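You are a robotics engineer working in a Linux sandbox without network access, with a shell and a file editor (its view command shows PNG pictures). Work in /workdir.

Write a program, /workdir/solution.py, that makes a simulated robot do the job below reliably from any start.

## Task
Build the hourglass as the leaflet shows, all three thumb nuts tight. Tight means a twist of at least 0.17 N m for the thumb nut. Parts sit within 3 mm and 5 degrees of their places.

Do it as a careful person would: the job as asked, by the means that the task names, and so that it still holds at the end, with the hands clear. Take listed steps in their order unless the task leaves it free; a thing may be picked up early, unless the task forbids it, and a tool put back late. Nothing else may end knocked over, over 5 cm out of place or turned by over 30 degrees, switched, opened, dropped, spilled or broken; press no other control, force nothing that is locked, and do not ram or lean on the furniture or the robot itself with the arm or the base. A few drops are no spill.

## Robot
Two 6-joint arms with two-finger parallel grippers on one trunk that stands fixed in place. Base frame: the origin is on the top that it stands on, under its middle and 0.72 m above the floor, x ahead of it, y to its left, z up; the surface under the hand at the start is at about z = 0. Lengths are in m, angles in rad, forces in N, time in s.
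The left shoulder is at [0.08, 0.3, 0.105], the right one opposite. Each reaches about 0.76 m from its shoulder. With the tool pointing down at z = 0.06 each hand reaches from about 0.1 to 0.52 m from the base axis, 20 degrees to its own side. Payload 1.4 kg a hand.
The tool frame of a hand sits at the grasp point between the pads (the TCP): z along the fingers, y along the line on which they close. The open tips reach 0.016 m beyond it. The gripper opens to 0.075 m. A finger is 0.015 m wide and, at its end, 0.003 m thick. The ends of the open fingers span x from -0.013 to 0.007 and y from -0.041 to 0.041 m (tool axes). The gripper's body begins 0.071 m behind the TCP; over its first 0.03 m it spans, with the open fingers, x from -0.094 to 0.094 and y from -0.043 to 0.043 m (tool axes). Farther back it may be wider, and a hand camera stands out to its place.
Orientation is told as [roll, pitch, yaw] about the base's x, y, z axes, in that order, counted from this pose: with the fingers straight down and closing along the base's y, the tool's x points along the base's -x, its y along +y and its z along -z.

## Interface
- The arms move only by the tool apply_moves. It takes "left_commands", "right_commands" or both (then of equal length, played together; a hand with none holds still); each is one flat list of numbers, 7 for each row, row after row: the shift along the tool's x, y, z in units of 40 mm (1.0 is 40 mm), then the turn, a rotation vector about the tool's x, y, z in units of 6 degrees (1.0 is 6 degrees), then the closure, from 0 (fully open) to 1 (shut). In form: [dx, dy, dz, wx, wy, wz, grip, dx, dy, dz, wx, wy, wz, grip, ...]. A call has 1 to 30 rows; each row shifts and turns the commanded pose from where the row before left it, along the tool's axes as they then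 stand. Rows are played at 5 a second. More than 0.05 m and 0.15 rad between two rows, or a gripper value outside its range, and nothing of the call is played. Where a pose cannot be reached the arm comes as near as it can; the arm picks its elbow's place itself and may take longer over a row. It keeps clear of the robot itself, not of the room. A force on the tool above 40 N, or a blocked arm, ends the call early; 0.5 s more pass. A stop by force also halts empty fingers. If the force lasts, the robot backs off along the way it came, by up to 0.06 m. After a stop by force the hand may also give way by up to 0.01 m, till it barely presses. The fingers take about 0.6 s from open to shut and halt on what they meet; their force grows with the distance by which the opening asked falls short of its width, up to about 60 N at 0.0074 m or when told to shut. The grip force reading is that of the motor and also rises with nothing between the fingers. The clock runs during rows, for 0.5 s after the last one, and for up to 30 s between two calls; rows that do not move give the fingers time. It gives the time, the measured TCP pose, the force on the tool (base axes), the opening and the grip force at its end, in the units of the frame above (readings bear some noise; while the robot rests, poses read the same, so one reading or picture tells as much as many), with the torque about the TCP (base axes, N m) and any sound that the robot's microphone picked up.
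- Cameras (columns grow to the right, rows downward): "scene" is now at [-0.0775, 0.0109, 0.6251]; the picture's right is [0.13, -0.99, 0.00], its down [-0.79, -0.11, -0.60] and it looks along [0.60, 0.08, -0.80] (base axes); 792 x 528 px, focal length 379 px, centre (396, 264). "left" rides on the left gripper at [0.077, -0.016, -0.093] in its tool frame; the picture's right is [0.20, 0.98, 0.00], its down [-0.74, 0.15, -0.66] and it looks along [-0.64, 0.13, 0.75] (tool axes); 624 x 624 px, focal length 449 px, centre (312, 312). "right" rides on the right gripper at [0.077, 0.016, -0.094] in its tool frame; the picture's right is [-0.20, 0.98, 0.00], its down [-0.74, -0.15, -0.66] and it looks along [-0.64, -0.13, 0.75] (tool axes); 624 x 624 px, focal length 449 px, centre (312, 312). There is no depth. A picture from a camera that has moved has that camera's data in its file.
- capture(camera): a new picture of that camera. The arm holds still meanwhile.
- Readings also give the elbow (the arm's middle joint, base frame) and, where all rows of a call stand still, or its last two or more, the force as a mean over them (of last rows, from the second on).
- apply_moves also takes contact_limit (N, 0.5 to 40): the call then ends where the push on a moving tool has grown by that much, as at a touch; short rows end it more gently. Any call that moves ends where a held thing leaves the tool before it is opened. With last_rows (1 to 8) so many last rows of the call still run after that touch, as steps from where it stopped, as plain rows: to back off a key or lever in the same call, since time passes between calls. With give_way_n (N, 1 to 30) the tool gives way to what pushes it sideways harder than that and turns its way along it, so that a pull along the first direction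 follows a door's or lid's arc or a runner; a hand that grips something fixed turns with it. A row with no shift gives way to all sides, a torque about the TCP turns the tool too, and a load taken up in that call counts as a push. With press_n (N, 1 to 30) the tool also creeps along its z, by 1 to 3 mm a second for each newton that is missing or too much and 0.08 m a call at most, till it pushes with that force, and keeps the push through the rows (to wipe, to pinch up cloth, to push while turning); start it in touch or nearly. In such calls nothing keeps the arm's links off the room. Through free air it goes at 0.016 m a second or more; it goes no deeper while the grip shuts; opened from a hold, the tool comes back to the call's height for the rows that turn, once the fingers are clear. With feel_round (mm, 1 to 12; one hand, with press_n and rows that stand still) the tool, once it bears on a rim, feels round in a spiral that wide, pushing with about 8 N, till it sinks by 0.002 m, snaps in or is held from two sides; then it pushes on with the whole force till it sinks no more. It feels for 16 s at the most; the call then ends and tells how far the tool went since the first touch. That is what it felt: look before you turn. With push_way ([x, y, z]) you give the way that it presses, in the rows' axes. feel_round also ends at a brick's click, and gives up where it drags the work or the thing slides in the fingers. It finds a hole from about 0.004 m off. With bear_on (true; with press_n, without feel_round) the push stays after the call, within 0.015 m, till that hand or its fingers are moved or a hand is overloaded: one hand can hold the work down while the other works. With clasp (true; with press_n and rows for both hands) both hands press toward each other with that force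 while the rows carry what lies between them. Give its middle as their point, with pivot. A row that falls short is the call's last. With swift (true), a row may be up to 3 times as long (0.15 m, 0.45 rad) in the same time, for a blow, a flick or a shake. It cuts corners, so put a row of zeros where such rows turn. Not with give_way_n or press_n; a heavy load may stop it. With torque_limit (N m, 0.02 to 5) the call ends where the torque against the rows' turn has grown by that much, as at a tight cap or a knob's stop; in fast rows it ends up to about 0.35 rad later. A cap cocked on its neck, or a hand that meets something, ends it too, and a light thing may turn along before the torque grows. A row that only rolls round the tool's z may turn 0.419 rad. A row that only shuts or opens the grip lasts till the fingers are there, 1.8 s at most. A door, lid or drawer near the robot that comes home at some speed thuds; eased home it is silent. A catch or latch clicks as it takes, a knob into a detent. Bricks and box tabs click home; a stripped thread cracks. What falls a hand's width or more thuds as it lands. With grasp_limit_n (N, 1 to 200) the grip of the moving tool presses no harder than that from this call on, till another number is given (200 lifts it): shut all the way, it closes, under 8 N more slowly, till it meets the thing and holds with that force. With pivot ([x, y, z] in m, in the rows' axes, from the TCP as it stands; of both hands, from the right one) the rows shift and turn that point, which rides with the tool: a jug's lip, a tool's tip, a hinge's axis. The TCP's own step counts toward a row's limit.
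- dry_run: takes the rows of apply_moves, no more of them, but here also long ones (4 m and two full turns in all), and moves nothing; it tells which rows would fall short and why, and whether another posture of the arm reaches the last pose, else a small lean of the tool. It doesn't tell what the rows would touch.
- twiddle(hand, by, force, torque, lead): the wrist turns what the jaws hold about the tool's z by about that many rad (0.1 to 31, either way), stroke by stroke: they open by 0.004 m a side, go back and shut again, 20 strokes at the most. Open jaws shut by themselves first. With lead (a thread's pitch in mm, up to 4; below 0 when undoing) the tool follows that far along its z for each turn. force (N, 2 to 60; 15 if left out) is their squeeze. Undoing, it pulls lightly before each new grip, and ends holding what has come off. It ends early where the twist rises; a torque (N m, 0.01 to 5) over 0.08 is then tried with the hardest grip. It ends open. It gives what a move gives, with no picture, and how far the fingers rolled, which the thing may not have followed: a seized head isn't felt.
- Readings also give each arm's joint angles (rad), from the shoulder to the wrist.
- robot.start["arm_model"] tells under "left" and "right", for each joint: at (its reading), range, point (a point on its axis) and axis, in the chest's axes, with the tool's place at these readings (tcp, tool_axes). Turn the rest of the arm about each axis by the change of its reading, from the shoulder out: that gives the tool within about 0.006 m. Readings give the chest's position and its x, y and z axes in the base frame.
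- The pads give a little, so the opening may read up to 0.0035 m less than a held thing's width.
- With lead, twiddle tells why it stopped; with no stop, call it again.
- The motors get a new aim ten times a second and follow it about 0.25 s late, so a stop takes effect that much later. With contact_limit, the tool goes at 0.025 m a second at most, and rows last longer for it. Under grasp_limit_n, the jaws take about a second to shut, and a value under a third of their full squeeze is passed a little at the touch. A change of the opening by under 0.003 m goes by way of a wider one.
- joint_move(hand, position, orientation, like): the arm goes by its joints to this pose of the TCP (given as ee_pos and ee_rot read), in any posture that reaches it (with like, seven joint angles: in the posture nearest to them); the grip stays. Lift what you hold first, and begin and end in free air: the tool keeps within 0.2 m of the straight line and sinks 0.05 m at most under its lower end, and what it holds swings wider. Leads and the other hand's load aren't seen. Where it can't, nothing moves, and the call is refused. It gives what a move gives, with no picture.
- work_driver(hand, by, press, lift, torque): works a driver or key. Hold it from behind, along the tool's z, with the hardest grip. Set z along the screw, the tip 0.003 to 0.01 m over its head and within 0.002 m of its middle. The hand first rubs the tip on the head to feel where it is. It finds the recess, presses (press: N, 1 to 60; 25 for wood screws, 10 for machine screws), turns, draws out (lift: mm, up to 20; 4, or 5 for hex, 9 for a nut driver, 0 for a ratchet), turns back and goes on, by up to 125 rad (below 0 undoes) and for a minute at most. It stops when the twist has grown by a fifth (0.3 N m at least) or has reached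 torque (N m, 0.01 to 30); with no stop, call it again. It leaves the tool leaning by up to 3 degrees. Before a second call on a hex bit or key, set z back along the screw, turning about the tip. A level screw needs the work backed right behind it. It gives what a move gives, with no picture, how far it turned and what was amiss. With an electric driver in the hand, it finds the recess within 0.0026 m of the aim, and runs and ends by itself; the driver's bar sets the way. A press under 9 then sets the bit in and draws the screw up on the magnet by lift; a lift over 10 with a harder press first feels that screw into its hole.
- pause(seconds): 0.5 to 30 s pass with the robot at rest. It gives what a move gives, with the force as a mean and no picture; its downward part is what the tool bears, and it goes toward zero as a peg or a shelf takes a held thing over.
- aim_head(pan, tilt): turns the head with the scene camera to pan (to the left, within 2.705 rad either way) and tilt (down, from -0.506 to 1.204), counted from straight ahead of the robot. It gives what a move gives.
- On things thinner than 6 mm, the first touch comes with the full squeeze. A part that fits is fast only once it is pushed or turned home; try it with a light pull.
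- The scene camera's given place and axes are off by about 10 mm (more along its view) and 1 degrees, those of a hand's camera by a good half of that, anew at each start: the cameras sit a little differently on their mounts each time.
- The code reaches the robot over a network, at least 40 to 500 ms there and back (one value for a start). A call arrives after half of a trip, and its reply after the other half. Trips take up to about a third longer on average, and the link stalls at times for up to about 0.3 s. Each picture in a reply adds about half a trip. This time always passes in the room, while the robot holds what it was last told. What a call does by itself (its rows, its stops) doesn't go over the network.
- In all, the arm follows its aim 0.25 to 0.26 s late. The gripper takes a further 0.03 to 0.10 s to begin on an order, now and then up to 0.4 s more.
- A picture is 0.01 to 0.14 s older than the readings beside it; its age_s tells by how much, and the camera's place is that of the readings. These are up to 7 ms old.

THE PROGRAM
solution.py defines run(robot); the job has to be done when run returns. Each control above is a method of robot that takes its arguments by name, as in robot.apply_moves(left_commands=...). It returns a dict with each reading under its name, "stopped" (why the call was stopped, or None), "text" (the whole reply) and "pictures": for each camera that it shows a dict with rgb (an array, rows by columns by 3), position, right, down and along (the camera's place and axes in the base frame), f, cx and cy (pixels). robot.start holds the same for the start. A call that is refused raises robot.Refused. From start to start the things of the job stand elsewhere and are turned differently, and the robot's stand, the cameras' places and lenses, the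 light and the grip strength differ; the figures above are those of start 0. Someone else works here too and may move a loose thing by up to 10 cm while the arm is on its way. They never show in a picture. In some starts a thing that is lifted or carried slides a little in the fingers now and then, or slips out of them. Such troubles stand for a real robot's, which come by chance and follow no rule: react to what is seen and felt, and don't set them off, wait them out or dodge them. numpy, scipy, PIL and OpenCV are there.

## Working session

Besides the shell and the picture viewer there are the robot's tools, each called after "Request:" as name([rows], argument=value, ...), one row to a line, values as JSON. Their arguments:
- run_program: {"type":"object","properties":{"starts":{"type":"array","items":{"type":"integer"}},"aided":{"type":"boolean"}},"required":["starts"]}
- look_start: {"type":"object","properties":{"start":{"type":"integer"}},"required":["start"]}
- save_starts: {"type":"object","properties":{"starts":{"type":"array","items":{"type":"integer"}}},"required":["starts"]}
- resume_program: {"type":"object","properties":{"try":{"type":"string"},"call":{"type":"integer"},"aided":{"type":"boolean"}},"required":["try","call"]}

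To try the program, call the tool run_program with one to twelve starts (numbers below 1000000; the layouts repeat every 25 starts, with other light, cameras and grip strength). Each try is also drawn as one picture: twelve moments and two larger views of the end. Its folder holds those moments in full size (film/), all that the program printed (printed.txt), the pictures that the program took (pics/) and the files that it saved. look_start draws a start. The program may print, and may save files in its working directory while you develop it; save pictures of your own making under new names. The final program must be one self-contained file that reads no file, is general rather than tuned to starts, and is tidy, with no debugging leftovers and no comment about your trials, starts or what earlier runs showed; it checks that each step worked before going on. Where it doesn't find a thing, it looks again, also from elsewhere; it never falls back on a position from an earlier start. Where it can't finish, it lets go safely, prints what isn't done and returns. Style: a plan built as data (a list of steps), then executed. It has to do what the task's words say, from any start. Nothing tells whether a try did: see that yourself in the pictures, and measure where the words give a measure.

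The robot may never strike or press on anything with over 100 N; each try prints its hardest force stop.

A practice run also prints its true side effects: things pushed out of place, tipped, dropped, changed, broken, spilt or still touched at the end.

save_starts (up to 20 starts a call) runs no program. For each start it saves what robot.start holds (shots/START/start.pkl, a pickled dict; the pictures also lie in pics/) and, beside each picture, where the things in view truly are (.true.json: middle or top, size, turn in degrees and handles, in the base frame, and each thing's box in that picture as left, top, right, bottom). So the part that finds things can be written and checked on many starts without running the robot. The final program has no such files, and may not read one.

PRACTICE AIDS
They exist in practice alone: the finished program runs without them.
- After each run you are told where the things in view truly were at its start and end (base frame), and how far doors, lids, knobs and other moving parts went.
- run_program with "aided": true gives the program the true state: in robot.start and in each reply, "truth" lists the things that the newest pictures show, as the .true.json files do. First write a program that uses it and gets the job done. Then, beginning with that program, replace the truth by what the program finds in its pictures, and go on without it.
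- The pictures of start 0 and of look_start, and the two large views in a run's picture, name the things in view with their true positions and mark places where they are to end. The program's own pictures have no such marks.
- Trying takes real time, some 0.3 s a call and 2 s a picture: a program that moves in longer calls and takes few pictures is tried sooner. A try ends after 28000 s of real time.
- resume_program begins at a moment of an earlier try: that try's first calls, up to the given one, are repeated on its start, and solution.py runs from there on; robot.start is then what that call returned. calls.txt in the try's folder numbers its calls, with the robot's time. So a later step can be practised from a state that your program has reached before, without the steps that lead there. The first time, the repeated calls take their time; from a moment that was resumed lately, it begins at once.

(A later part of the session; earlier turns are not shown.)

```bash
cd /workdir; cat src/92_skills*
```

```text
# ------------------------------------------------------------------ skills

LINE_UP_GAP = 4.5 * MM
# Where to aim when a part has not gone on, along and across the camera's view.
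SECOND_TRIES = np.array([(0, 0), (0, 0), (0, 0), (0.8, 0), (-0.8, 0), (0, 0.8), (0, -0.8),
                         (1.8, 0), (-1.8, 0), (3, 0), (-3, 0)]) * MM
TIGHT = 0.17   # N m
LIGHT_GRIP, HARD_GRIP = 20, 58   # N


class Builder:
    """The skills that the steps of the plan call on."""

    def __init__(self, robot):
        self.world = World(robot)
        self.movers = {side: Mover(self.world, arm) for side, arm in self.world.arms.items()}
        self.scout = Scout(self.world, self.movers)
        self.grip = None

    def holder(self):
        return next((mover for mover in self.movers.values() if mover.arm.held), None)

    def lift_hands(self, _):
        self.scout.lift_hands()

    def survey(self, _):
        self.scout.survey()

    # Taking hold

    def fetch(self, seat):
        """Ends with a part in a hand, held so that it can be fitted; gives that hand's mover."""
        for _ in range(5):
            mover = self.holder() or self.pick_up(seat)
            if self.grip.fits and np.isfinite(self.landing(mover, seat).cost):
                return mover
            self.grip.penalty += self.grip.fits
            places = Places(self.world, mover.arm.held)
            self.set_down(mover, places, places.onward(seat)[1])
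        raise Trouble(f"the {seat.shape.name} can't be brought into a grip that serves")

    def spare_parts(self, shape):
        """The parts to choose from; one that lies amiss on the foot comes before all others."""
        world = self.world
        if not world.loose(shape):
            self.scout.search(shape)
        return [part for part in world.loose(shape) if part.parent is world.foot] or world.loose(shape)

    def pick_up(self, seat):
        world, parts = self.world, self.spare_parts(seat.shape)
        for margin, by_table in itertools.product((SCENERY_MARGIN, 0.0, -10 * MM), (False, True)):
            with world.keeping_from_scenery(margin):
                pick = choose_pick(world, parts, seat, by_table)
                if np.isfinite(pick.cost):
                    mover = self.movers[pick.arm.side]
                    self.take(mover, pick.part, pick.grip, pick.approach)
                    return mover
        place, eyes = parts[0].middle, []
        for _ in range(2):
            self.scout.view(self.scout.nearest(place), place, 0.25, parts[0], eyes)
            self.scout.comb(SEARCH_ORDER)
        raise Trouble(f"no {seat.shape.name} can be taken as it lies")

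    def take(self, mover, part, grip, approach):
        world, arm = self.world, mover.arm
        self.scout.ready(mover)
        if not part.found:
            raise Trouble(f"the {part.shape.name} was not where it had been seen")
        mover.travel(approach.postures[0], grip.opening)
        tool = turn(Z, approach.spin) @ grip.tool
        for height in (18 * MM, 0.0):
            self.sight(mover, part)
            room = Room(world, arm, grip.opening, touched=[part])
            way = shift(z=np.linspace(height + 20 * MM, 0, 4)) @ part.pose @ tool
            postures, spare = arm.solve(way)
            if (spare.min() < 0 or room.clearance(postures).min() < -2 * MM
                    or norm((way[0, :3, 3] - arm.pose[:3, 3])[:2]) > 15 * MM):
                raise Trouble(f"the {part.shape.name} lies otherwise than it seemed")
            goal = shift(z=height) @ part.pose @ tool
            mover.glide(shift(z=1.5 * MM) @ goal, GENTLE if height else SLOW)
            mover.settle(goal, goal[:3, 3], tolerance(2.5, 2 + height / 4, 5, 8))
        world.look(arm.side, [part])
        goal = part.pose @ tool
        mover.settle(goal, goal[:3, 3], tolerance(1.6, 1.2, 4, 6))
        mover.shut(grip.force)
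        if abs(arm.gap - grip.width) > 5 * MM:
            mover.open_to(grip.opening)
            part.loosen(3 * part.leeway())
            raise Trouble(f"the fingers did not close on the {part.shape.name}")
        lift = 40 * MM
        if part.parent is world.foot and part.shape in (COLLAR, COLUMN, TOP):
            lift = ROD_TOP + 12 * MM - part.local[2, 3]
        if part.parent is world.base:
            part.taken_from = part.pose
        self.note_hold(arm, part, inverse(tool))
        self.grip = grip
        mover.glide(shift(z=lift) @ arm.pose, GENTLE / 2)
        self.check_hold(mover)

    @staticmethod
    def note_hold(arm, part, meant):
        """The jaws have centred the part between them and squared it to their pads."""
        part.attach(arm)
        part.loosen(part.leeway() * [0.5, 12, 0.5, 4, 0.7, 4])
        square = np.r_[0, 0, 0, unit(cross(part.local[:3, 2], np.eye(3)[Y]))]
        centred = twist_about(PAD - part.local[:3, 3])[Y]
        part.measure(arm, meant, np.outer(square, square) / DEG ** 2
                     + np.outer(centred, centred) / (0.5 * MM) ** 2)
        arm.held = part

    def sight(self, mover, part):
        """Makes sure with the hand's camera that a loose part is still there."""
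        world = self.world
        world.look(mover.arm.side)
        if not world.sees(part):
            back = mover.arm.joints
            self.scout.view(mover, part.middle, 0.25, part)
            if world.sees(part):
                mover.travel(back)
        if not world.sees(part):
            place = part.middle
            world.forget(part)
            self.scout.comb([part.shape], [part.shape], around=place)
            if not part.found:
                mover.withdraw()
                self.scout.search(part.shape, place)
            raise Trouble(f"the {part.shape.name} was not where it had been seen")
        self.scout.comb(SEARCH_ORDER)

    def has_slipped(self, arm):
        return arm.held and arm.gap < self.grip.width / 2 + 2 * MM

    def check_hold(self, mover, others=None):
        """Makes sure that the part is still in the fingers, and sees how it sits in them."""
        arm, part = mover.arm, mover.arm.held
        if self.has_slipped(arm):
            raise Trouble(f"the {part.shape.name} has slipped out of the fingers")
        part.loosen(0.1 * part.leeway())
        for eye in self.scout.eyes():
            self.world.look(eye, others and [*others, part])

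    def set_down(self, mover, places, onward=0.0):
        """Puts the held part on the table, at the place from which it is best to go on."""
        world, arm, part = self.world, mover.arm, mover.arm.held
        costs = places.reaching(arm, part.local, self.grip.opening) + np.reshape(onward, (-1, 1))
        if np.isinf(costs.min(initial=np.inf)):
            raise Trouble(f"there is no place to set the {part.shape.name} down")
        place = places.poses[np.unravel_index(costs.argmin(), costs.shape)]
        mover.travel(arm.solve(shift(z=HOVER) @ place @ inverse(part.local))[0])
        for height in (10 * MM, 0.0):
            self.check_hold(mover)
            goal = shift(z=height) @ place @ inverse(part.local)
            mover.glide(shift(z=2 * MM) @ goal, GENTLE / 2)
            mover.settle(goal, place[:3, 3], tolerance(6, 1 + height / 4, 2, 20))
        mover.open_to(self.grip.opening)
        arm.held = None
        place[:2, 3] = part.pose[:2, 3]
        part.put(world.base, place, doubt(4, 0.3, 0.3, 6))
        mover.withdraw()
        self.scout.view(mover, part.middle, 0.25, part)
        self.sight(mover, part)

    # Putting in place

    def place_of(self, seat):
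        """The seat's pose, in line with the part that it mates with."""
        pose = self.world.foot.pose @ seat.pose
        for mate in self.world.assembly():
            if mate.shape is seat.mate:
                pose[:2, 3] = (mate.pose @ shift(z=mate.shape.height))[:2, 3]
        return pose

    def resting_place(self, seat):
        """The seat's pose; the top uses its play on the rods to take the upper ring in."""
        pose = seat.pose.copy()
        if seat.shape is TOP:
            off = self.upper_ring().local[:2, 3]
            pose[:2, 3] = unit(off) * min(norm(off), 1.2 * MM)
        return self.world.foot.pose @ pose

    def upper_ring(self):
        return max(self.world.all_of(CORK), key=lambda ring: ring.middle[2])

    def landing(self, mover, seat):
        arm, part = mover.arm, mover.arm.held
        return cheapest(seat_approaches(self.world, arm, part, part.local, arm.gap + 8 * MM, seat,
                                        seat_spins(part.shape), -0.02))

    def bring(self, mover, seat):
        """Carries the held part to the seat and lowers it there."""
        world, part = self.world, mover.arm.held
        approach, foot_was = self.landing(mover, seat), world.foot.pose
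        mover.travel(approach.postures[0])
        self.check_hold(mover)
        if not world.sees_assembly():
            self.scout.glance(world.foot.middle)
        moved = (world.foot.pose - foot_was) @ seat.pose
        if world.foot.misses and not world.sees_assembly() or norm(moved[:3, 3]) > 8 * MM:
            self.scout.comb([FOOT])
            raise Trouble("the foot is not where it had been seen")

        def tools(way, place):
            shifts = shift(*world.foot.pose[:3, :3] @ np.reshape(way, (-1, 3)).T)
            return shifts @ place @ turn(Z, approach.spin) @ inverse(part.local)

        over = seat.entry + LINE_UP_GAP
        before = approach.way[approach.way[:, 2] > over + 3 * MM]
        mover.glide(tools(np.vstack([before, UP * (over + MM)]), self.place_of(seat)), GENTLE / 2)
        if seat.entry:
            self.enter(mover, seat, approach.spin)
            self.scout.make_way(mover)
        if seat.shape is NUT:
            return
        end, place = approach.way[-1] + UP * MM, self.resting_place(seat)
        if not seat.slides and seat.entry:
            goal = tools(UP * self.height_over(part, seat), place)[0]
            mover.settle(goal, part.pose[:3, 3], tolerance(0.7, 2, 2, 20))
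        if self.height_over(part, seat) > end[2] + 1.5 * MM:
            mover.glide(tools(end, place), GENTLE / 2, free=False)

    def height_over(self, part, seat):
        return (part.pose - self.place_of(seat))[2, 3]

    def enter(self, mover, seat, spin):
        """Lines the part up over its rod or hole and dips it, until it goes on."""
        arm, part = mover.arm, mover.arm.held

        def sink(depth, pace):
            """Lowers it by the shoulder alone; gives how far it is below the entry."""
            way = self.height_over(part, seat) - seat.entry + depth
            mover.follow(arm.joints + [[0, way / fall, 0, 0, 0, 0]], pace, free=False)
            return seat.entry - self.height_over(part, seat)

        enough = 3.5 * MM if seat.shape is NUT else 6 * MM
        for tries, aside in enumerate(SECOND_TRIES):
            if tries == (0 if seat.shape in (COLUMN, TOP) else 1):
                self.scout.watch(mover, self.place_of(seat)[:3, 3] + UP * seat.entry)
                part.loosen(part.leeway())
            fall = self.line_up(mover, seat, spin, aside)
            for depth, least in np.array([(6, 1.0), (10, 3.0), (13, 6.0)]) * MM:
                sunk = sink(depth, SLOW / 2)
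                part.loosen(part.leeway() * [0.1, 0.1, 0.2, 0.1, 0.35, 0.1])
                LOG('dip', aside, depth, sunk, mover.lag())
                if sunk > enough and self.is_on(mover, seat, enough - 1.5 * MM):
                    if not seat.mate:
                        self.note_threaded(part, seat)
                    return
                if not least < sunk < enough:
                    break
            sink(-LINE_UP_GAP - MM, SLOW)
            mover.refresh()
        raise Trouble(f"the {part.shape.name} doesn't go on")

    def is_on(self, mover, seat, depth):
        """Looks whether the held part has gone on so deep, and not slid in the fingers or past."""
        self.check_hold(mover, self.world.assembly())
        off = (mover.arm.held.pose - self.place_of(seat))[:3, 3]
        LOG('is_on', off * 1000, (seat.entry - off[2]) * 1000)
        return off[2] < seat.entry - depth and norm(off[:2]) < 4 * MM

    def note_threaded(self, part, seat):
        """A part on its rods can't be far from their line."""
        pose = part.pose_in(self.world.foot)
        pose[:2, 3] = seat.pose[:2, 3]
        part.measure(self.world.foot, pose, np.diag([1, 1, 0, 0, 0, 0]) / (0.7 * MM) ** 2)

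    def line_up(self, mover, seat, spin, aside):
        """Puts the part on the arc by which the shoulder alone will lower it into place.

        Gives how far it falls for each radian of the shoulder.
        """
        world, arm, part = self.world, mover.arm, mover.arm.held
        for enough in (1.2, 1.3, 1.5, 1.8, 2.2, 3.0, np.inf):
            self.check_hold(mover, world.assembly())
            mouth = shift(z=seat.entry) @ self.place_of(seat) @ turn(Z, spin)
            arc = (twist_about(mouth[:3, 3]) @ arm.twists)[:3, 1]
            view = unit((mouth - arm.camera.pose)[:3, 3] * [1, 1, 0])
            goal = shift(*arc / arc[2] * LINE_UP_GAP + aside @ [view, cross(UP, view)]) @ mouth
            along_arc = np.eye(6)
            along_arc[:2, 2] = -arc[:2] / arc[2]
            scale = tolerance(0.4, 2, 4, 0.5 if part.shape is TOP else 15) @ along_arc
            LOG('line', norm(scale @ twist_to(goal, part.pose)), (scale @ twist_to(goal, part.pose)).round(1))
            if norm(scale @ twist_to(goal, part.pose)) < enough:
                return -arc[2]
            tool = goal @ inverse(part.local)
            if lean(inverse(goal) @ part.pose) > 3 * DEG and arm.solve(shift(z=2 * MM) @ tool)[1] > 0:
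                mover.glide(shift(z=2 * MM) @ tool, SLOW)
            mover.settle(tool, goal[:3, 3], scale)

    def release(self, mover, seat):
        """Lets the part go where it is; it should come to rest on the seat."""
        world, part = self.world, mover.arm.held
        mover.open_to(min(self.grip.width + 12 * MM, self.grip.opening))
        self.suppose_seated(mover.arm, seat)
        mover.withdraw()
        return part

    def suppose_seated(self, arm, seat):
        """The part has left the hand over the seat."""
        part, foot = arm.held, self.world.foot
        was, arm.held = part.pose_in(foot), None
        rest = turn(Z, heading(was[:3, 0]))
        rest[:3, 3] = *was[:2, 3], NUT_START if seat.shape is NUT else seat.pose[2, 3]
        threaded = seat.shape in (COLLAR, COLUMN, TOP, NUT)
        if threaded:
            rest[:2, 3] = seat.pose[:2, 3]
        part.put(foot, rest, doubt(0.7 if threaded else 1.2, 1.5, 1.2, 1))
        part.let_go_at = was if seat.slides else None

    def locate(self, part, seat=None):
        """Looks at a part on the foot; from elsewhere too, unless it is seen on its seat."""
        world, mover = self.world, self.scout.nearest(part.middle)
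        eyes, seen = [mover.arm.camera.pose[:3, 3]], False
        world.look(mover.arm.side)
        for tries_left in reversed(range(4)):
            seen |= world.sees(part)
            if seen and (seat is None or self.sits(part, seat)):
                return
            if tries_left:
                self.scout.view(mover, part.middle, 0.2, part, eyes)
        if seen:
            raise Trouble(f"the {part.shape.name} doesn't sit right")
        if part.let_go_at is not None and not part.fitted:
            part.put(world.foot, part.let_go_at, doubt(1.5, 6, 7))
            part.let_go_at = None
            return self.locate(part, seat)
        place = part.middle
        world.forget(part)
        self.scout.search(part.shape, place)
        raise Trouble(f"the {part.shape.name} has not stayed in its place")

    @staticmethod
    def sits(part, seat):
        off = twist_to(part.local, seat.pose)
        slack = NUT_START - NUT_LEVEL if part.shape is NUT else 0
        return (norm(off[:2]) < 3.5 * MM and -2.5 * MM < off[2] < 2.5 * MM + slack
                and lean(part.local) < 4 * DEG)

    def occupant(self, seat):
        """The part that is thought to be on the seat, if any."""
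        return next((part for part in self.world.all_of(seat.shape)
                     if part.found and part.parent is self.world.foot and self.sits(part, seat)), None)

    def fit(self, seat):
        """Fetches a part, puts it on its seat and checks it there."""
        part = self.occupant(seat)
        if part is None:
            mover = self.fetch(seat)
            self.bring(mover, seat)
            part = self.release(mover, seat)
        self.locate(part, seat)
        part.fitted = True
        return part

    # The cork ring in the recess

    def slide_in(self, seat):
        """Sets a cork ring down on the foot and slides it into the recess.

        The hand is too wide to hold the ring over the recess, between the rods.
        """
        world = self.world
        ring = next((cork for cork in world.loose(CORK) if cork.parent is world.foot), None)
        if ring is None:
            gap = min((in_gap(rod) for rod in RODS), key=self.cost_of_gap)
            mover = self.fetch(gap)
            self.bring(mover, gap)
            ring = self.release(mover, gap)
        for _ in range(8):
            self.locate(ring)
            if self.sits(ring, seat):
                ring.fitted = True
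                return
            self.push(ring, self.place_of(seat)[:3, 3])
        raise Trouble("the cork ring doesn't drop into the recess")

    def cost_of_gap(self, gap):
        """How hard it is to set a cork ring down in this gap and to push it on from there."""
        world, mover = self.world, self.holder()
        cost = min(pushes(world, arm, world.foot, self.place_of(gap)[:3, 3], world.foot.middle)[0]
                   for arm in world.arms.values())
        if mover:
            return cost + min(self.landing(mover, gap).cost, 50)
        return cost + min(choose_pick(world, self.spare_parts(CORK), gap).cost, 50)

    def push(self, ring, goal):
        """Pushes a ring on the foot a stretch toward the goal."""
        world, start = self.world, ring.pose[:3, 3]
        options = {mover: pushes(world, mover.arm, ring, start, goal)
                   for mover in self.movers.values()}
        mover = min(options, key=lambda mover: options[mover][0])
        cost, tool = options[mover]
        if np.isinf(cost):
            raise Trouble("the fingers can't get behind the cork ring")
        self.scout.ready(mover)
        arm, way, left = mover.arm, unit((goal - start) * [1, 1, 0]), norm((goal - start)[:2])
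        length = left + 4 * MM if left < 20 * MM else min(left - 12 * MM, 21 * MM)
        behind = shift(*-4 * MM * way) @ tool
        off = twist_to(behind, arm.pose)
        if norm(off[:3]) > 15 * MM or norm(off[3:]) > 0.15:
            mover.withdraw()
            above = shift(*-10 * MM * way + 18 * MM * UP) @ behind
            mover.travel(arm.solve(above)[0], 0.0)
            world.look(arm.side)
        mover.glide(shift(z=MM) @ behind, SLOW)
        mover.settle(behind, behind[:3, 3], tolerance(1.0, 1.0, 4, 4))
        mover.glide(shift(*length * way) @ tool, SLOW / 2)
        moved = np.clip(dot((arm.pose - tool)[:3, 3], way), 0, left)
        rest = shift(*moved * way) @ ring.pose
        rest[2, 3] = RECESS_FLOOR + 2 * MM if left - moved < 4 * MM else FOOT_HEIGHT
        ring.put(world.foot, inverse(world.foot.pose) @ shift(*rest[:3, 3]),
                 doubt(2.5, 2.5, 4) if left - moved < 8 * MM else doubt(2.5, 0.3, 0.3))
        mover.glide(shift(*-4 * MM * way) @ arm.pose, SLOW)

    # The marble top

    def cover(self, seat):
        """Puts the top on the rods, and presses it down if it hangs on the upper cork ring."""
        top = self.world.top
        if not self.occupant(seat):
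            for part in self.upper_ring(), self.world.bulb:
                part.loosen(2 * part.leeway())
            mover = self.fetch(seat)
            self.bring(mover, seat)
            self.release(mover, seat)
        for _ in range(2):
            self.locate(top)
            if self.height_over(top, seat) < 1.5 * MM and lean(top.local) < 1.5 * DEG:
                break
            self.press_down(top)
        self.locate(top, seat)
        top.fitted = True

    def press_down(self, top):
        arm, tool = choose_press(self.world, top)
        mover = self.movers[arm.side]
        self.scout.ready(mover)
        mover.travel(arm.solve(shift(z=25 * MM) @ tool)[0], 0.0)
        rubbing = shift(*(circle(6) * 2 * MM - 14 * MM * UP).T) @ tool
        mover.glide([tool, *rubbing, shift(z=25 * MM) @ tool], SLOW, free=False)
        for part in [top, *self.world.all_of(CORK), self.world.bulb]:
            part.loosen(2 * part.leeway())

    # The thumb nuts

    def screw_on(self, seat):
        """Sets a thumb nut on its rod and turns it down with a light grip, which then slips."""
        nut, turned_low, stops = self.fit(seat), 0.0, 0
        for mover, tools in self.holds(nut, seat, LIGHT_GRIP, turns=9):
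            stopped = self.wring(mover, tools, GENTLE, torque_limit=0.22)
            if nut.local[2, 3] < NUT_LEVEL + 3 * MM:
                low = nut.local[2, 3] < NUT_LEVEL + 1.5 * MM
                turned_low += len(tools) * STROKE_STEP * (1 + low)
                stops += stopped * (1 + low)
                if stops > 1 or turned_low > 4 * 2 * np.pi:
                    break
        self.leave(nut, seat)

    def tighten(self, seat):
        """Turns a nut with a hard grip, a little at a time, until it is well over tight.

        Either the motors read such a twist for several steps, or the hourglass begins
        to turn on the table, which takes about 0.3 N m.
        """
        world, nut = self.world, self.fit(seat)
        foot_was, excess = world.foot.pose, 0.0
        for mover, tools in self.holds(nut, seat, HARD_GRIP, turns=3):
            for tool in tools[1::2]:
                self.wring(mover, tool, SLOW / 2)
                excess = max(0.0, excess + mover.twist() - TIGHT)
                world.foot.loosen(twist_about((world.foot.pose - nut.pose)[:3, 3]) * doubt(0.5, 0, 0, 2))
                world.look(mover.arm.side, [world.top] + world.assembly())
                LOG('tight', mover.twist(), excess, np.degrees(twist_to(world.foot.pose, foot_was)[5]), mover.lag() * STIFFNESS)
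                if excess > 0.25 or twist_to(world.foot.pose, foot_was)[5] < -4 * DEG:
                    return self.leave(nut, seat)

    def holds(self, nut, seat, force, turns):
        """Takes a new hold of a nut for each stroke.

        Yields the mover, and the tool's poses that turn the nut clockwise from there.
        """
        world = self.world
        arm, grip, spins = choose_stroke(world, nut)
        mover = self.movers[arm.side]
        self.scout.ready(mover)

        def tools(spins, lift=0.0):
            place = (world.foot.pose @ seat.pose)[:2, 3]
            return shift(*place, max(nut.pose[2, 3], NUT_LEVEL) + lift) @ turn(Z, spins) @ grip.tool

        postures, spare = arm.solve(tools(spins, 30 * MM))
        mover.travel(postures[(spare + 0.1 * spins).argmax()], grip.opening)
        for _ in range(int(turns * 2 * np.pi / (spins[0] - spins[-1]))):
            turned = wrap(spins[0] - heading(arm.pose[:3, 1]) + np.pi / 2 - 2) + 2
            mover.refresh()
            mover.glide(tools(spins[0] - np.linspace(turned, 0, 12)[1:], 4 * MM), FAST)
            nut.loosen(doubt(0.1, 0.4, 0.2))
            world.foot.loosen(0.3 * world.foot.leeway())
            world.look(arm.side, [world.foot, world.top, nut])
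            if world.top.misses > 1:
                raise Trouble("the hourglass is not where it had been seen")
            mover.glide(tools(spins[0]), SLOW)
            mover.settle(tools(spins[0]), nut.middle, tolerance(1.2, 1.2, 4, 8))
            mover.shut(force)
            if abs(arm.gap - grip.width) > 4 * MM:
                mover.open_to(grip.opening)
                raise Trouble("the fingers did not close on the thumb nut")
            yield mover, tools(spins[1:], -0.5 * MM)
            LOG('stroke', nut.local[2, 3], mover.twist(), arm.gap)
            mover.open_to(grip.opening)
        raise Trouble("the thumb nut doesn't come to a stop")

    @staticmethod
    def wring(mover, tools, pace, **options):
        """Turns the hand on a nut; gives whether the nut has stopped it."""
        try:
            mover.glide(tools, pace, free=False, **options)
        except Stopped as stop:
            if "torque" not in str(stop) and "left the tool" not in str(stop):
                raise
            return "torque" in str(stop)
        return False

    def leave(self, nut, seat):
        self.scout.at_work.open_to(STROKE_GRIPS[0].opening)
        self.scout.at_work.withdraw()
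        self.locate(nut, seat)

    # When something has gone wrong

    def recover(self, seat):
        """Gets the hands out of the way, and finds what has slipped from them or been moved."""
        world, lost = self.world, None
        for mover in self.movers.values():
            arm, part = mover.arm, mover.arm.held
            over_seat = part and world.foot.found and norm(
                (part.pose - self.place_of(seat))[:2, 3]) < 4 * MM
            if self.has_slipped(arm) and over_seat:
                self.suppose_seated(arm, seat)
            elif self.has_slipped(arm):
                arm.held, lost = None, (part.shape, part.middle)
                world.forget(part)
            elif over_seat and self.height_over(part, seat) < seat.entry + 10 * MM:
                rise = seat.entry + 12 * MM - self.height_over(part, seat)
                mover.glide(shift(z=rise) @ arm.pose, SLOW, free=False)
            if not arm.held and mover.closure == 1:
                mover.open_to(arm.gap + 14 * MM)
            if mover not in self.scout.parked:
                mover.withdraw()
        if self.scout.at_work:
            self.scout.make_way(self.scout.at_work)
        if lost:
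            self.scout.search(*lost)
        if self.scout.calibrated and not world.foot.found:
            self.scout.search(FOOT)
        elif self.scout.calibrated and (world.foot.misses or world.top.fitted and world.top.misses):
            self.scout.view(self.scout.at_work, world.foot.middle, 0.3, world.foot)
            self.scout.glance(world.foot.middle)

    def let_go(self):
        """Sets down what is held and folds the arms away."""
        mover = self.holder()
        if mover:
            with contextlib.suppress(Trouble):
                self.set_down(mover, Places(self.world, mover.arm.held))
        for mover in self.movers.values():
            with contextlib.suppress(Trouble):
                self.scout.park(mover)
```

```bash
cd /workdir; cat src/70_world* src/90_scout*
```

```text
# ------------------------------------------------------------------- world

INVENTORY = [FOOT, TOP, LEAFLET, BOARD, PLANT, BULB] + 3 * [COLUMN, COLLAR, NUT] + 2 * [CORK]
SCENERY = (LEAFLET, BOARD, PLANT)
SCENERY_MARGIN = 8 * MM
WALL_BEHIND_LEAFLET = 0.21


def model_doubt(shape):
    """How far the best fit of a shape's model may lie from the truth."""
    return doubt(4, 4, 1.5, 1.5) if shape in SCENERY else doubt(0.15, 0.3, 0.15, 0.1)


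def spread_of(shape):
    """How far from the foot a thing of this shape is looked for."""
    return 0.6 if shape.radius < 0.05 else 0.9


@dataclass
class Rest:
    """A way in which a shape can rest on the table, and how exactly it does."""
    pose: np.ndarray
    sigmas: np.ndarray


def upright_rests(shape):
    if shape in (BULB, COLUMN):
        return [Rest(shift(z=BOARD_HEIGHT * (shape is COLUMN)), doubt(0, 5, 0.2))]
    period, count = {FOOT: (120, 20), TOP: (120, 15), LEAFLET: (180, 40),
                     BOARD: (180, 18)}.get(shape, (0, 1))
    return [Rest(turn(Z, i * period * DEG / count), doubt(0, 0.1, 0.05, period / count))
            for i in range(count)]


def fallen_rests(shape):
    """Lying on its side; the bulb may also lean, and a nut may lie on its dome."""
    if shape not in (BULB, COLUMN, COLLAR, NUT):
        return []
    pivot = 0.03 if shape is BULB else shape.height / 2
    yaws = np.arange(0, 360 if shape in (BULB, NUT) else 180, 12 if shape.height > 0.1 else 20)
    tilts = {BULB: [(90, 2), (50, 12)]}.get(shape, [(90, 2)])
    rests = [Rest(shift(z=shape.radius) @ turn(Z, yaw * DEG) @ turn(Y, tilt * DEG) @ shift(z=-pivot),
                  doubt(0, 2 + spread / 4, spread, 8))
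             for yaw in yaws for tilt, spread in tilts]
    if shape is NUT:
        rests.append(Rest(shift(z=shape.height) @ POINT_DOWN, doubt(0, 1, 10)))
    return rests


class World:
    """The robot, the things about it, and what its cameras tell of them."""

    scenery_margin = SCENERY_MARGIN

    def __init__(self, robot):
        self.robot = robot
        self.estimate = Estimate()
        self.base, self.head = Anchor(self.estimate), Anchor(self.estimate)
        self.arms = {side: Arm(self.estimate, side, robot.start) for side in ("left", "right")}
        self.cameras = {side: arm.camera for side, arm in self.arms.items()}
        self.cameras["scene"] = Frame(self.head, np.eye(4), doubt(7, 14, 0.7, 0.7))
        self.things = [Thing(self.base, shape) for shape in INVENTORY]
        self.foot, self.top, self.leaflet, self.board, self.plant, self.bulb = self.things[:6]
        self.bench = []     # where parts were found
        self.table_tones = {}
        self.pictures = 0
        self.eye = self.picture = None

    def all_of(self, shape):
        return [thing for thing in self.things if thing.shape is shape]

    def found(self):
        return [thing for thing in self.things if thing.found]

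    def loose(self, shape):
        return [thing for thing in self.all_of(shape) if thing.found and not thing.fitted]

    def assembly(self):
        return [self.foot] + [thing for thing in self.things if thing.fitted and thing.found]

    def sees(self, thing):
        return thing.seen_at == self.pictures

    def sees_assembly(self):
        return any(self.sees(thing) for thing in self.assembly())

    def padding(self, thing):
        """Room to leave about a thing for what is not known of it."""
        return self.scenery_margin if thing.shape in SCENERY else 0.0 if thing.seen_near else 4 * MM

    @contextlib.contextmanager
    def keeping_from_scenery(self, margin):
        self.scenery_margin = margin
        try:
            yield
        finally:
            self.scenery_margin = SCENERY_MARGIN

    def wall(self):
        """The plane of the wall behind the leaflet, as a normal and an offset."""
        if not self.leaflet.found:
            return np.array([0, 0, 0, 1.0])
        front = self.leaflet.pose
        return np.r_[front[:3, 1], WALL_BEHIND_LEAFLET - front[:3, 1] @ front[:3, 3]]

    def look(self, eye, things=None):
        """Takes a picture and refines these things, or all that it shows."""
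        self.take_in(eye, self.robot.capture(camera=eye)["pictures"][eye], things)

    def take_in(self, eye, shot, things=None):
        self.eye, self.picture = eye, Picture(shot)
        self.pictures += 1
        if eye == "scene":
            self.head.pose = camera_pose(shot["position"], [shot["right"], shot["down"], shot["along"]])
        else:
            self.find_fingertips(self.arms[eye])
        self.learn_table_tone()
        unsure = [thing for thing in things or self.found() if not self.observe(thing, True)]
        if self.bulb.fitted and self.foot in unsure and not any(
                self.sees(thing) and thing.shape in (COLLAR, COLUMN) for thing in self.assembly()):
            self.follow_assembly()
        for thing in unsure:
            self.observe(thing)

    def find_fingertips(self, arm):
        """Learns from the open fingers in the picture how the camera sits on the hand."""
        if arm.knows_tips or arm.gap < FULL_GAP - MM:
            return
        sighting = Matcher(self.picture, OPEN_FINGERS).fit(arm.tips.pose_in(self.camera),
                                                           arm.tips.covariance_in(self.camera))
        if sighting.support > 0.75:
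            arm.tips.measure(self.camera, *sighting.softened(doubt(0.1, 0.2, 1.5, 1.5)))
            arm.knows_tips = True

    @property
    def camera(self):
        return self.cameras[self.eye]

    def learn_table_tone(self):
        spots = np.array(list(itertools.product(np.arange(0.1, 0.55, 0.02),
                                                np.arange(-0.55, 0.55, 0.02), [0])))
        spots = carry(inverse(self.camera.pose), spots)
        spots = spots[self.matcher(None).visible(spots)]
        tones = self.table_tones.setdefault(self.eye, [])
        if len(spots) > 60:
            x, y = self.picture.project(spots).astype(int).T
            tone = self.picture.tone[y, x]
            tone = tone[(tone[:, 2] > 4.2) & (tone[:, 0] > -0.3)]
            if len(tone) > 30:
                tones.append(np.median(tone[tone[:, 0] <= np.median(tone[:, 0]) + 0.02], axis=0))
        self.picture.table_tone = np.median(tones or [[-0.1, -0.03, 4.8]], axis=0)

    def matcher(self, shape, but=None):
        """A matcher for the last picture that knows what stands in the way."""
        screens = [(solid, thing.pose, 0.3 * MM) for thing in self.found() if thing is not but
                   for solid in thing.shape.solids]
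        for side, arm in self.arms.items():
            own = side == self.eye
            margin = 0.5 * MM if own else 2.5 * MM if arm.held else 10 * MM
            screens += [(solid, arm.frames[link] @ local, margin)
                        for name, link, local, solid in arm.body(arm.gap)
                        if not own or name in ("tip", "finger", "palm")]
        camera = self.camera.pose
        intos = [inverse(pose) @ camera for _, pose, _ in screens]
        return Matcher(self.picture, shape,
                       [(solid, into, (solid.centre - into[:3, 3]) @ into[:3, :3], margin)
                        for (solid, _, margin), into in zip(screens, intos)])

    def observe(self, thing, only_if_sure=False):
        """Fits the thing to the last picture; gives whether it was there, or None if hidden."""
        ends = carry(thing.pose_in(self.camera), np.outer([0, 0.5, 1], [0, 0, thing.shape.height]))
        if not self.picture.shows(ends, -100).any():
            return None
        if self.eye != "scene" and not thing.seen_near and only_if_sure:
            thing.loosen(thing.leeway())
        pose, rows = thing.looks(self.camera)
        covariance = (rows @ self.estimate.covariance @ rows.T
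                      + np.diag(model_doubt(thing.shape) ** 2))
        stir = twist_axes(thing.parent.pose_in(self.camera)) @ thing.leeway()
        matcher = self.matcher(thing.shape, thing)
        stirred = self.foot if thing.fitted and not self.sees_assembly() else thing
        for scale in (1,) if stirred.fitted else (1, 5):
            sighting = matcher.fit(pose, covariance + scale ** 2 * stir @ stir.T)
            surprise = sighting.surprise(pose, covariance) if sighting.points else np.inf
            convincing = sighting.convincing(thing.shape, strictly=scale > 1)
            if only_if_sure and not (convincing and sighting.support > SURE and surprise < 25):
                return None
            if convincing or thing.shape is FOOT and sighting.plausible() and surprise < 25:
                if surprise > 40:
                    stirred.loosen(3 * scale * stirred.leeway())
                self.accept(thing, sighting)
                return True
            if sighting.shown < 0.6:
                return None
        thing.misses += 1
        return False

    def follow_assembly(self):
        """Finds the foot by the outline of all that is on it, in case it has been shifted."""
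        foot, camera, was = self.foot, self.camera, self.foot.local

        def fit(sigmas):
            outlines = [self.matcher(thing.shape, thing).outline(thing.pose_in(camera))[:3]
                        for thing in self.assembly()]
            pose, stir = foot.pose_in(camera), twist_axes(inverse(camera.pose)) * sigmas
            return Matcher(self.picture, Silhouette(outlines, pose)).fit(
                pose, foot.covariance_in(camera) + stir @ stir.T)

        unmoved = fit(doubt(1, 0, 0, 1))
        if unmoved.points < 50 or unmoved.support > 0.65:
            return
        for sigmas in (doubt(8, 0, 0, 8), doubt(15, 0, 0, 15), doubt(45, 0, 0, 25))[:2 + foot.misses]:
            foot.local = camera.pose @ fit(sigmas).pose
            moved, foot.local = fit(doubt(3, 0, 0, 5)), was
            if moved.points >= 50 and moved.support > max(unmoved.support + 0.15, 0.62):
                foot.loosen(2 * sigmas)
                return foot.measure(camera, *moved.softened(doubt(1, 1, 1, 1)))

    def forget(self, thing):
        stood = thing.found and thing.parent is self.base and thing.sightings > 2
        thing.missed_at = thing.pose if stood else None
        thing.put(self.base, None, np.zeros(6))
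        thing.misses, thing.fitted = 0, False
        for other in self.things:
            if other.parent is thing and not other.fitted:
                self.forget(other)

    def accept(self, thing, sighting):
        thing.measure_looks(self.camera, *sighting.softened(model_doubt(thing.shape)))
        thing.misses, thing.seen_at = 0, self.pictures
        thing.sightings += 1
        if self.eye != "scene" and not thing.seen_near and thing.shape not in SCENERY:
            self.bench.append(thing.middle)
        thing.seen_near |= self.eye != "scene"

    def in_reach(self, spots, spread=0.6):
        """Which places, within the spread of the foot, could hold a part.

        What lies beyond the plant belongs to the next workplace.
        """
        near = np.min([norm(spots[:, :2] - arm.base[:2]) for arm in self.arms.values()], 0)
        inside = (near < 0.85) & (spots[:, 0] > -0.12)
        if self.foot.found:
            inside &= norm(spots[:, :2] - self.foot.middle[:2]) < spread
        if self.leaflet.found:
            front = self.leaflet.pose
            inside &= (spots[:, :2] - front[:2, 3]) @ front[:2, 1] > -WALL_BEHIND_LEAFLET - 0.03
        if self.plant.found and self.foot.found:
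            parts = [thing.middle for thing in self.found() if thing.shape not in SCENERY]
            away = unit((self.plant.middle - np.mean(parts, 0))[:2])
            inside &= (spots[:, :2] - self.plant.middle[:2]) @ away < 0.07
        return inside

    def is_taken(self, shape, pose):
        """Whether something else is known to be where this would be."""
        middle = (pose @ shift(z=min(shape.height / 2, 0.03)))[:3, 3]
        robot = [(arm.base, 0.075) for arm in self.arms.values()] + [(np.zeros(3), 0.06)]
        if any(norm(middle[:2] - centre[:2]) < radius for centre, radius in robot):
            return True
        for thing in self.found():
            local = carry(inverse(thing.pose), middle[None])[0]
            if thing.shape is BOARD:
                if shape in (CORK, TOP, FOOT) and (abs(local[:2]) < [0.09, 0.07]).all():
                    return True
            elif shape not in SCENERY:
                balls = thing.shape.balls
                room = 0.5 * min(shape.radius, 0.06)
                if ((norm(balls[:, :3] - local) < balls[:, 3] + room).any()
                        or thing.shape is TOP and norm(local[:2]) < TOP.radius):
                    return True
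        return False

    def discover(self, shape, fallen=False, around=None):
        """Searches the last picture for things of this shape that are not found yet."""
        wanted = [thing for thing in self.all_of(shape) if thing.local is None]
        rests = fallen_rests(shape) if fallen else upright_rests(shape)
        if not wanted or not rests:
            return
        camera = self.camera.pose
        table = inverse(camera)
        size = 3 * TILE if shape is LEAFLET else TILE
        tiles = np.array(list(itertools.product(np.arange(-0.08, 0.9, size),
                                                np.arange(-0.96, 1.0, size), [0])))
        useful = self.in_reach(tiles, spread_of(shape)) & self.picture.shows(carry(table, tiles), -40)
        if around is not None:
            useful &= norm(tiles[:, :2] - around[:2]) < 0.16
        sightings = []
        for pose, rest in self.candidates(shape, rests, table, tiles[useful, :2], size):
            sigmas = twist_axes(table) * (rest.sigmas + doubt(5, 3, 0.7))
            sighting = self.matcher(shape).fit(pose, sigmas @ sigmas.T)
            if sighting.convincing(shape, strictly=True):
                sightings.append((self.merit(shape, sighting), sighting, rest))
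        for merit, sighting, rest in sorted(sightings, key=lambda entry: -entry[0]):
            pose = self.camera.pose @ sighting.pose
            level = rest.pose.copy()
            if fallen:
                level = turn(Z, heading(pose[:3, 2]) - heading(rest.pose[:3, 2])) @ rest.pose
            elif rest.sigmas[5]:
                level = turn(Z, heading(pose[:3, 0]))
            level[:2, 3] = pose[:2, 3]
            if (wanted and merit > 0 and not self.is_taken(shape, pose)
                    and self.is_borne(shape, pose, 5 * MM)
                    and self.in_reach(pose[None, :3, 3], np.inf)[0]):
                thing = wanted.pop(0)
                thing.put(self.base, level, rest.sigmas * [1, 1, 1, 1, 1, 3] + doubt(50))
                thing.seen_near, thing.sightings = False, 0
                self.accept(thing, sighting)
                if self.is_false(thing):
                    self.forget(thing)
                    wanted.append(thing)
                elif shape in (COLLAR, COLUMN) and fallen and self.points_inward(thing):
                    thing.turn_over()

    def points_inward(self, thing):
        """Whether its upper end lies toward the nearer arm."""
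        ways = [thing.middle - arm.base for arm in self.arms.values()]
        return min(ways, key=norm) @ thing.pose[:3, 2] < 0

    def is_false(self, thing):
        """Whether it has turned out to be a thing found before, or to rest on nothing."""
        for other in self.all_of(thing.shape):
            if other is not thing and other.found and other.sightings >= thing.sightings:
                apart = (other.middle - thing.middle) @ thing.pose[:3, :3]
                if norm(apart[:2]) < 11 * MM and abs(apart[2]) < 11 * MM + thing.shape.height / 3:
                    return True
        return not self.is_borne(thing.shape, thing.pose, 0.0)

    def is_borne(self, shape, pose, slack):
        """Whether a part so posed stands on the table or the board, or leans on the leaflet."""
        if shape is COLUMN and lean(pose) < 20 * DEG:
            return -5 * MM - slack < pose[2, 3] < BOARD_HEIGHT + 6 * MM + slack
        if shape is BULB and 20 * DEG < lean(pose) < 72 * DEG and self.leaflet.found:
            upper = balls_of(shape, inverse(self.leaflet.pose) @ pose)[4:]
            gap = (LEAFLET.solids[0].distance(upper[:, :3]) - upper[:, 3]).min()
            return abs(gap - 3 * MM) < 15 * MM + slack
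        return True

    def candidates(self, shape, rests, table, tiles, size):
        """A few promising (pose, rest) for the shape, well apart from each other."""
        matcher = Matcher(self.picture, shape)
        if shape in (FOOT, TOP):
            discs = Matcher(self.picture, DISC).scan(table, upright_rests(DISC), tiles, size, 2)
            tiles = [(inverse(table) @ pose)[:2, 3] for _, pose, _ in discs[:6]]
            scored = matcher.scan(table, rests, tiles, 0.012, 2)
        else:
            level = 8 if shape is LEAFLET else 4 if len(rests) > 1 else 2
            scored = matcher.scan(table, rests, tiles, size, level)
        screened, chosen = self.matcher(shape), []
        for score, pose, rest in scored[:150]:
            ends = carry(pose, np.outer([0.2, 0.8], [0, 0, shape.height]))
            if (score > 0.2 and len(chosen) < 10
                    and all(norm(ends - other).max() > 0.012 for _, _, other in chosen)
                    and screened.visible(ends).any()
                    and self.is_borne(shape, inverse(table) @ pose, 15 * MM)
                    and not self.is_taken(shape, inverse(table) @ pose)):
                chosen.append((pose, rest, ends))
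        return [(pose, rest) for pose, rest, _ in chosen]

    @staticmethod
    def merit(shape, sighting):
        """Above 0 for a sighting that is good enough to believe with no other evidence."""
        return sighting.support + 0.5 * sighting.tint - (0.6 if shape is BULB else 0.7)
# ---------------------------------------------------------------- scouting

CLEAR_RAYS = unit(np.array([[0, -0.28, 1], [0, -0.52, 1], [-0.4, -0.45, 1], [0.4, -0.45, 1]]))
SEARCH_ORDER = (FOOT, TOP, LEAFLET, PLANT, COLUMN, BOARD, BULB, CORK, COLLAR, NUT)
PARKED = np.array([0.0, -0.15, 1.3, 1.45, 0.0, 0.0])
TABLE_SPOTS = np.array(list(itertools.product(np.arange(-0.05, 0.85, 0.05),
                                              np.arange(-0.9, 0.9, 0.05), [0.01])))


class Scout:
    """Brings the cameras to where they can see what is needed."""

    def __init__(self, world, movers):
        self.world, self.movers = world, movers
        self.parked, self.calibrated, self.at_work = set(), set(), None
        self.hopes = np.ones(len(TABLE_SPOTS))   # that something there has been overlooked

    def lift_hands(self):
        self.world.take_in("scene", self.world.robot.start["pictures"]["scene"])
        self.comb(SEARCH_ORDER[:4])
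        for mover in self.movers.values():
            mover.rise()

    def survey(self):
        """Finds the parts, first with the head's camera and then from nearer by."""
        world = self.world
        self.sweep_head(SEARCH_ORDER[:7], (0.7, -0.7))
        for mover in self.movers.values():
            self.park(mover)
        self.sweep_head(SEARCH_ORDER, (-0.55, 0.1, 0.7))
        if not world.foot.found:
            self.search(FOOT)
        mover = self.nearest(world.foot.middle)
        with contextlib.suppress(Trouble):
            self.ready(next(other for other in self.movers.values() if other is not mover))
        self.ready(mover)
        for thing in world.found():
            if thing.found and not thing.seen_near and thing.shape not in SCENERY:
                if norm(thing.middle - mover.arm.base) < 0.75:
                    self.view(mover, thing.middle, 0.3, thing)
                    self.comb(SEARCH_ORDER)
        for thing in world.things:
            if not thing.found and thing.shape not in SCENERY:
                with contextlib.suppress(Trouble):
                    self.search(thing.shape)

    def nearest(self, point):
        """The arm for looking at a point; one that is at work is preferred."""
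        return min(self.movers.values(), key=lambda mover: norm(point - mover.arm.base)
                   + 0.1 * (mover in self.parked) - 0.15 * (mover in self.calibrated))

    def make_way(self, mover):
        for other in self.movers.values():
            if other is not mover:
                self.park(other)
        self.parked.discard(mover)
        self.at_work = mover

    def ready(self, mover):
        """Clears the other arm away, and learns this one's errors if they are not known."""
        self.make_way(mover)
        eyes = []
        for views in range(8 * (mover not in self.calibrated)):
            self.view(mover, self.world.foot.middle, 0.3, self.world.foot, eyes)
            self.comb(SEARCH_ORDER)
            if views >= 2 and mover.arm.knows_tips and self.world.sees(self.world.foot):
                self.calibrated.add(mover)
                break
            if not self.world.foot.found:
                break
        if mover not in self.calibrated:
            raise Trouble("the hand's camera doesn't make out the foot")

    def park(self, mover):
        """Folds an arm up and turns it aside."""
        if mover in self.parked:
            return
        postures = np.tile(PARKED, (14, 1))
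        postures[:, 0] = mover.arm.sign * np.arange(14) * 0.11
        clear = mover.room().clearance(postures)
        mover.travel(postures[(clear + 10 * MM * abs(postures[:, 0])).argmax()])
        self.parked.add(mover)

    def glance(self, point):
        """Looks at a point with the head's camera."""
        way = point - self.world.head.pose[:3, 3]
        self.world.robot.aim_head(pan=float(heading(way)),
                                  tilt=float(min(np.arctan2(-way[2], norm(way[:2])), 1.2)))
        self.world.look("scene")

    def sweep_head(self, shapes, pans):
        for pan in pans:
            self.world.robot.aim_head(pan=pan, tilt=0.9)
            self.world.look("scene")
            self.comb(shapes)

    def comb(self, shapes, fallen=(), around=None):
        """Forgets what is not where it was, and searches the last picture for these shapes."""
        world = self.world
        for thing in world.found():
            built_on = thing is world.foot and world.bulb.fitted
            if thing.parent is world.base and not built_on:
                if thing.misses > min(thing.sightings - 1, 1) or world.is_false(thing):
                    world.forget(thing)
        for shape in shapes:
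            columns = [thing.middle for thing in world.loose(COLUMN)]
            if shape is not BOARD:
                world.discover(shape, around=around)
            elif columns:
                world.discover(shape, around=np.median(columns, 0))
            if shape in fallen or shape is BULB and world.pictures > 3:
                world.discover(shape, True, around)
        spots = carry(inverse(world.camera.pose), TABLE_SPOTS)
        seen = world.matcher(None).visible(spots)
        self.hopes[seen] *= np.clip(1.3 * norm(spots[seen]) - 0.25, 0.15, 0.9)

    def view(self, mover, point, distance, thing=None, eyes=None):
        """Looks at a point with a hand's camera, from elsewhere than the eyes listed."""
        eyes = [] if eyes is None else eyes

        def dislike(rays):
            return 8 * (rays[:, 2] + 0.75) ** 2 + sum(
                9 * np.exp(-norm(rays - unit(point - eye)) / 0.4) for eye in eyes)

        gap = None if mover.arm.knows_tips else FULL_GAP
        posture = self.vantage(mover, point, distance, dislike, [thing], gap)
        if posture is not None:
            self.make_way(mover)
            with contextlib.suppress(Barred):
                mover.travel(posture, gap)
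        self.world.look(mover.arm.side)
        eyes.append(mover.arm.camera.pose[:3, 3])

    def watch(self, mover, point):
        """Brings the other hand's camera to see from the side what this hand does at a point."""
        view = unit((point - mover.arm.camera.pose[:3, 3]) * [1, 1, 0])

        def dislike(rays):
            return 30 * (rays @ view) ** 2 + 20 * (rays[:, 2] + 0.35) ** 2

        for other in self.calibrated - {mover}:
            posture = self.vantage(other, point, 0.22, dislike, [self.world.foot, mover.arm.held])
            if posture is not None:
                self.parked.discard(other)
                with contextlib.suppress(Trouble):
                    other.travel(posture)

    def eyes(self):
        """The cameras of the hands that are not parked, that of the hand at work first."""
        movers = [mover for mover in self.movers.values() if mover not in self.parked]
        return [mover.arm.side for mover in sorted(movers, key=lambda mover: mover is not self.at_work)]

    def vantage(self, mover, point, distance, dislike, things, gap=None):
        """A posture from which the hand's camera sees the things at a point, if there is one."""
        arm = mover.arm
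        axes, spots, sizes = np.indices((len(HAND_AXES), len(CLEAR_RAYS), 4)).reshape(3, -1)
        cameras, scales = (HAND_AXES @ arm.camera.local)[axes], 1.3 ** sizes
        rays = dot(cameras[:, :3, :3], CLEAR_RAYS[spots, None])
        cameras[:, :3, 3] = point - rays * distance * scales[:, None]
        tools = cameras @ inverse(arm.camera.local)
        postures, spare = arm.solve(tools)
        costs = (6 * scales + 2 * norm((postures - arm.joints) * LEVERS) + 2 * (spots > 0)
                 + dislike(rays) + 100 * np.maximum(0.2 - tools[:, 2, 3], 0) ** 1.5
                 + 10 * np.maximum(abs(postures[:, 0]) - 1.2, 0)
                 + np.where((spare > 0.08) & (tools[:, 2, 3] > 0.12), 0, np.inf))
        best = costs.argsort()[:300]
        best = best[np.isfinite(costs[best])]
        clear = mover.room(gap).clearance(postures[best]) if len(best) else np.zeros(1)
        if clear.max() <= 8 * MM:
            return None
        wanted = 20 * MM if mover in self.calibrated else 45 * MM
        costs = costs[best] + 1000 * np.maximum(wanted - clear, 0) + 100 * (clear <= 8 * MM)
        screens = [(solid, other.pose) for other in self.world.found() if other not in things
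                   for solid in other.shape.solids]
        screens += [(solid, other.frames[link] @ local) for other in self.world.arms.values()
                    if other.held for _, link, local, solid in other.body(other.gap)]
        for solid, pose in screens:
            local = carry(inverse(pose), np.vstack([point, cameras[best, :3, 3]]))
            costs += 4 * solid.crosses(local[0], local[1:], 8 * MM)
        return postures[best[costs.argmin()]]

    def search(self, shape, around=None):
        """Looks where it is most likely to be, until one more thing of this shape is found."""
        world = self.world
        missing = sum(not thing.found for thing in world.all_of(shape))
        self.hopes = np.maximum(self.hopes / self.hopes[world.in_reach(TABLE_SPOTS)].max(), 0.02)
        if around is not None:
            self.hopes += 10 * np.exp(-(norm(TABLE_SPOTS[:, :2] - around[:2]) / 0.12) ** 2)
        eyes = []
        for eye in 3 * ["hand"] * world.foot.found + 3 * ["head"] + 9 * ["hand"]:
            spot = self.likeliest_spot(shape)
            if eye == "head":
                for mover in self.movers.values():
                    self.park(mover)
                self.glance(spot)
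            else:
                self.view(self.nearest(spot), spot, 0.33, eyes=eyes)
            self.hopes[norm(TABLE_SPOTS - spot) < 0.1] *= 0.5
            self.comb(SEARCH_ORDER, fallen=[shape])
            if sum(not thing.found for thing in world.all_of(shape)) < missing:
                return
        raise Trouble(f"a {shape.name} is nowhere to be seen")

    def likeliest_spot(self, shape):
        world = self.world
        middle = np.mean(world.bench, 0) if world.bench else np.array([0.35, 0, 0])
        odds = (self.hopes * world.in_reach(TABLE_SPOTS, spread_of(shape))
                * np.exp(-(norm(TABLE_SPOTS - middle) / 0.3) ** 2))
        nearness = np.exp(-(norm(TABLE_SPOTS - TABLE_SPOTS[:, None]) / 0.1) ** 2)
        return TABLE_SPOTS[(nearness @ odds).argmax()]
```

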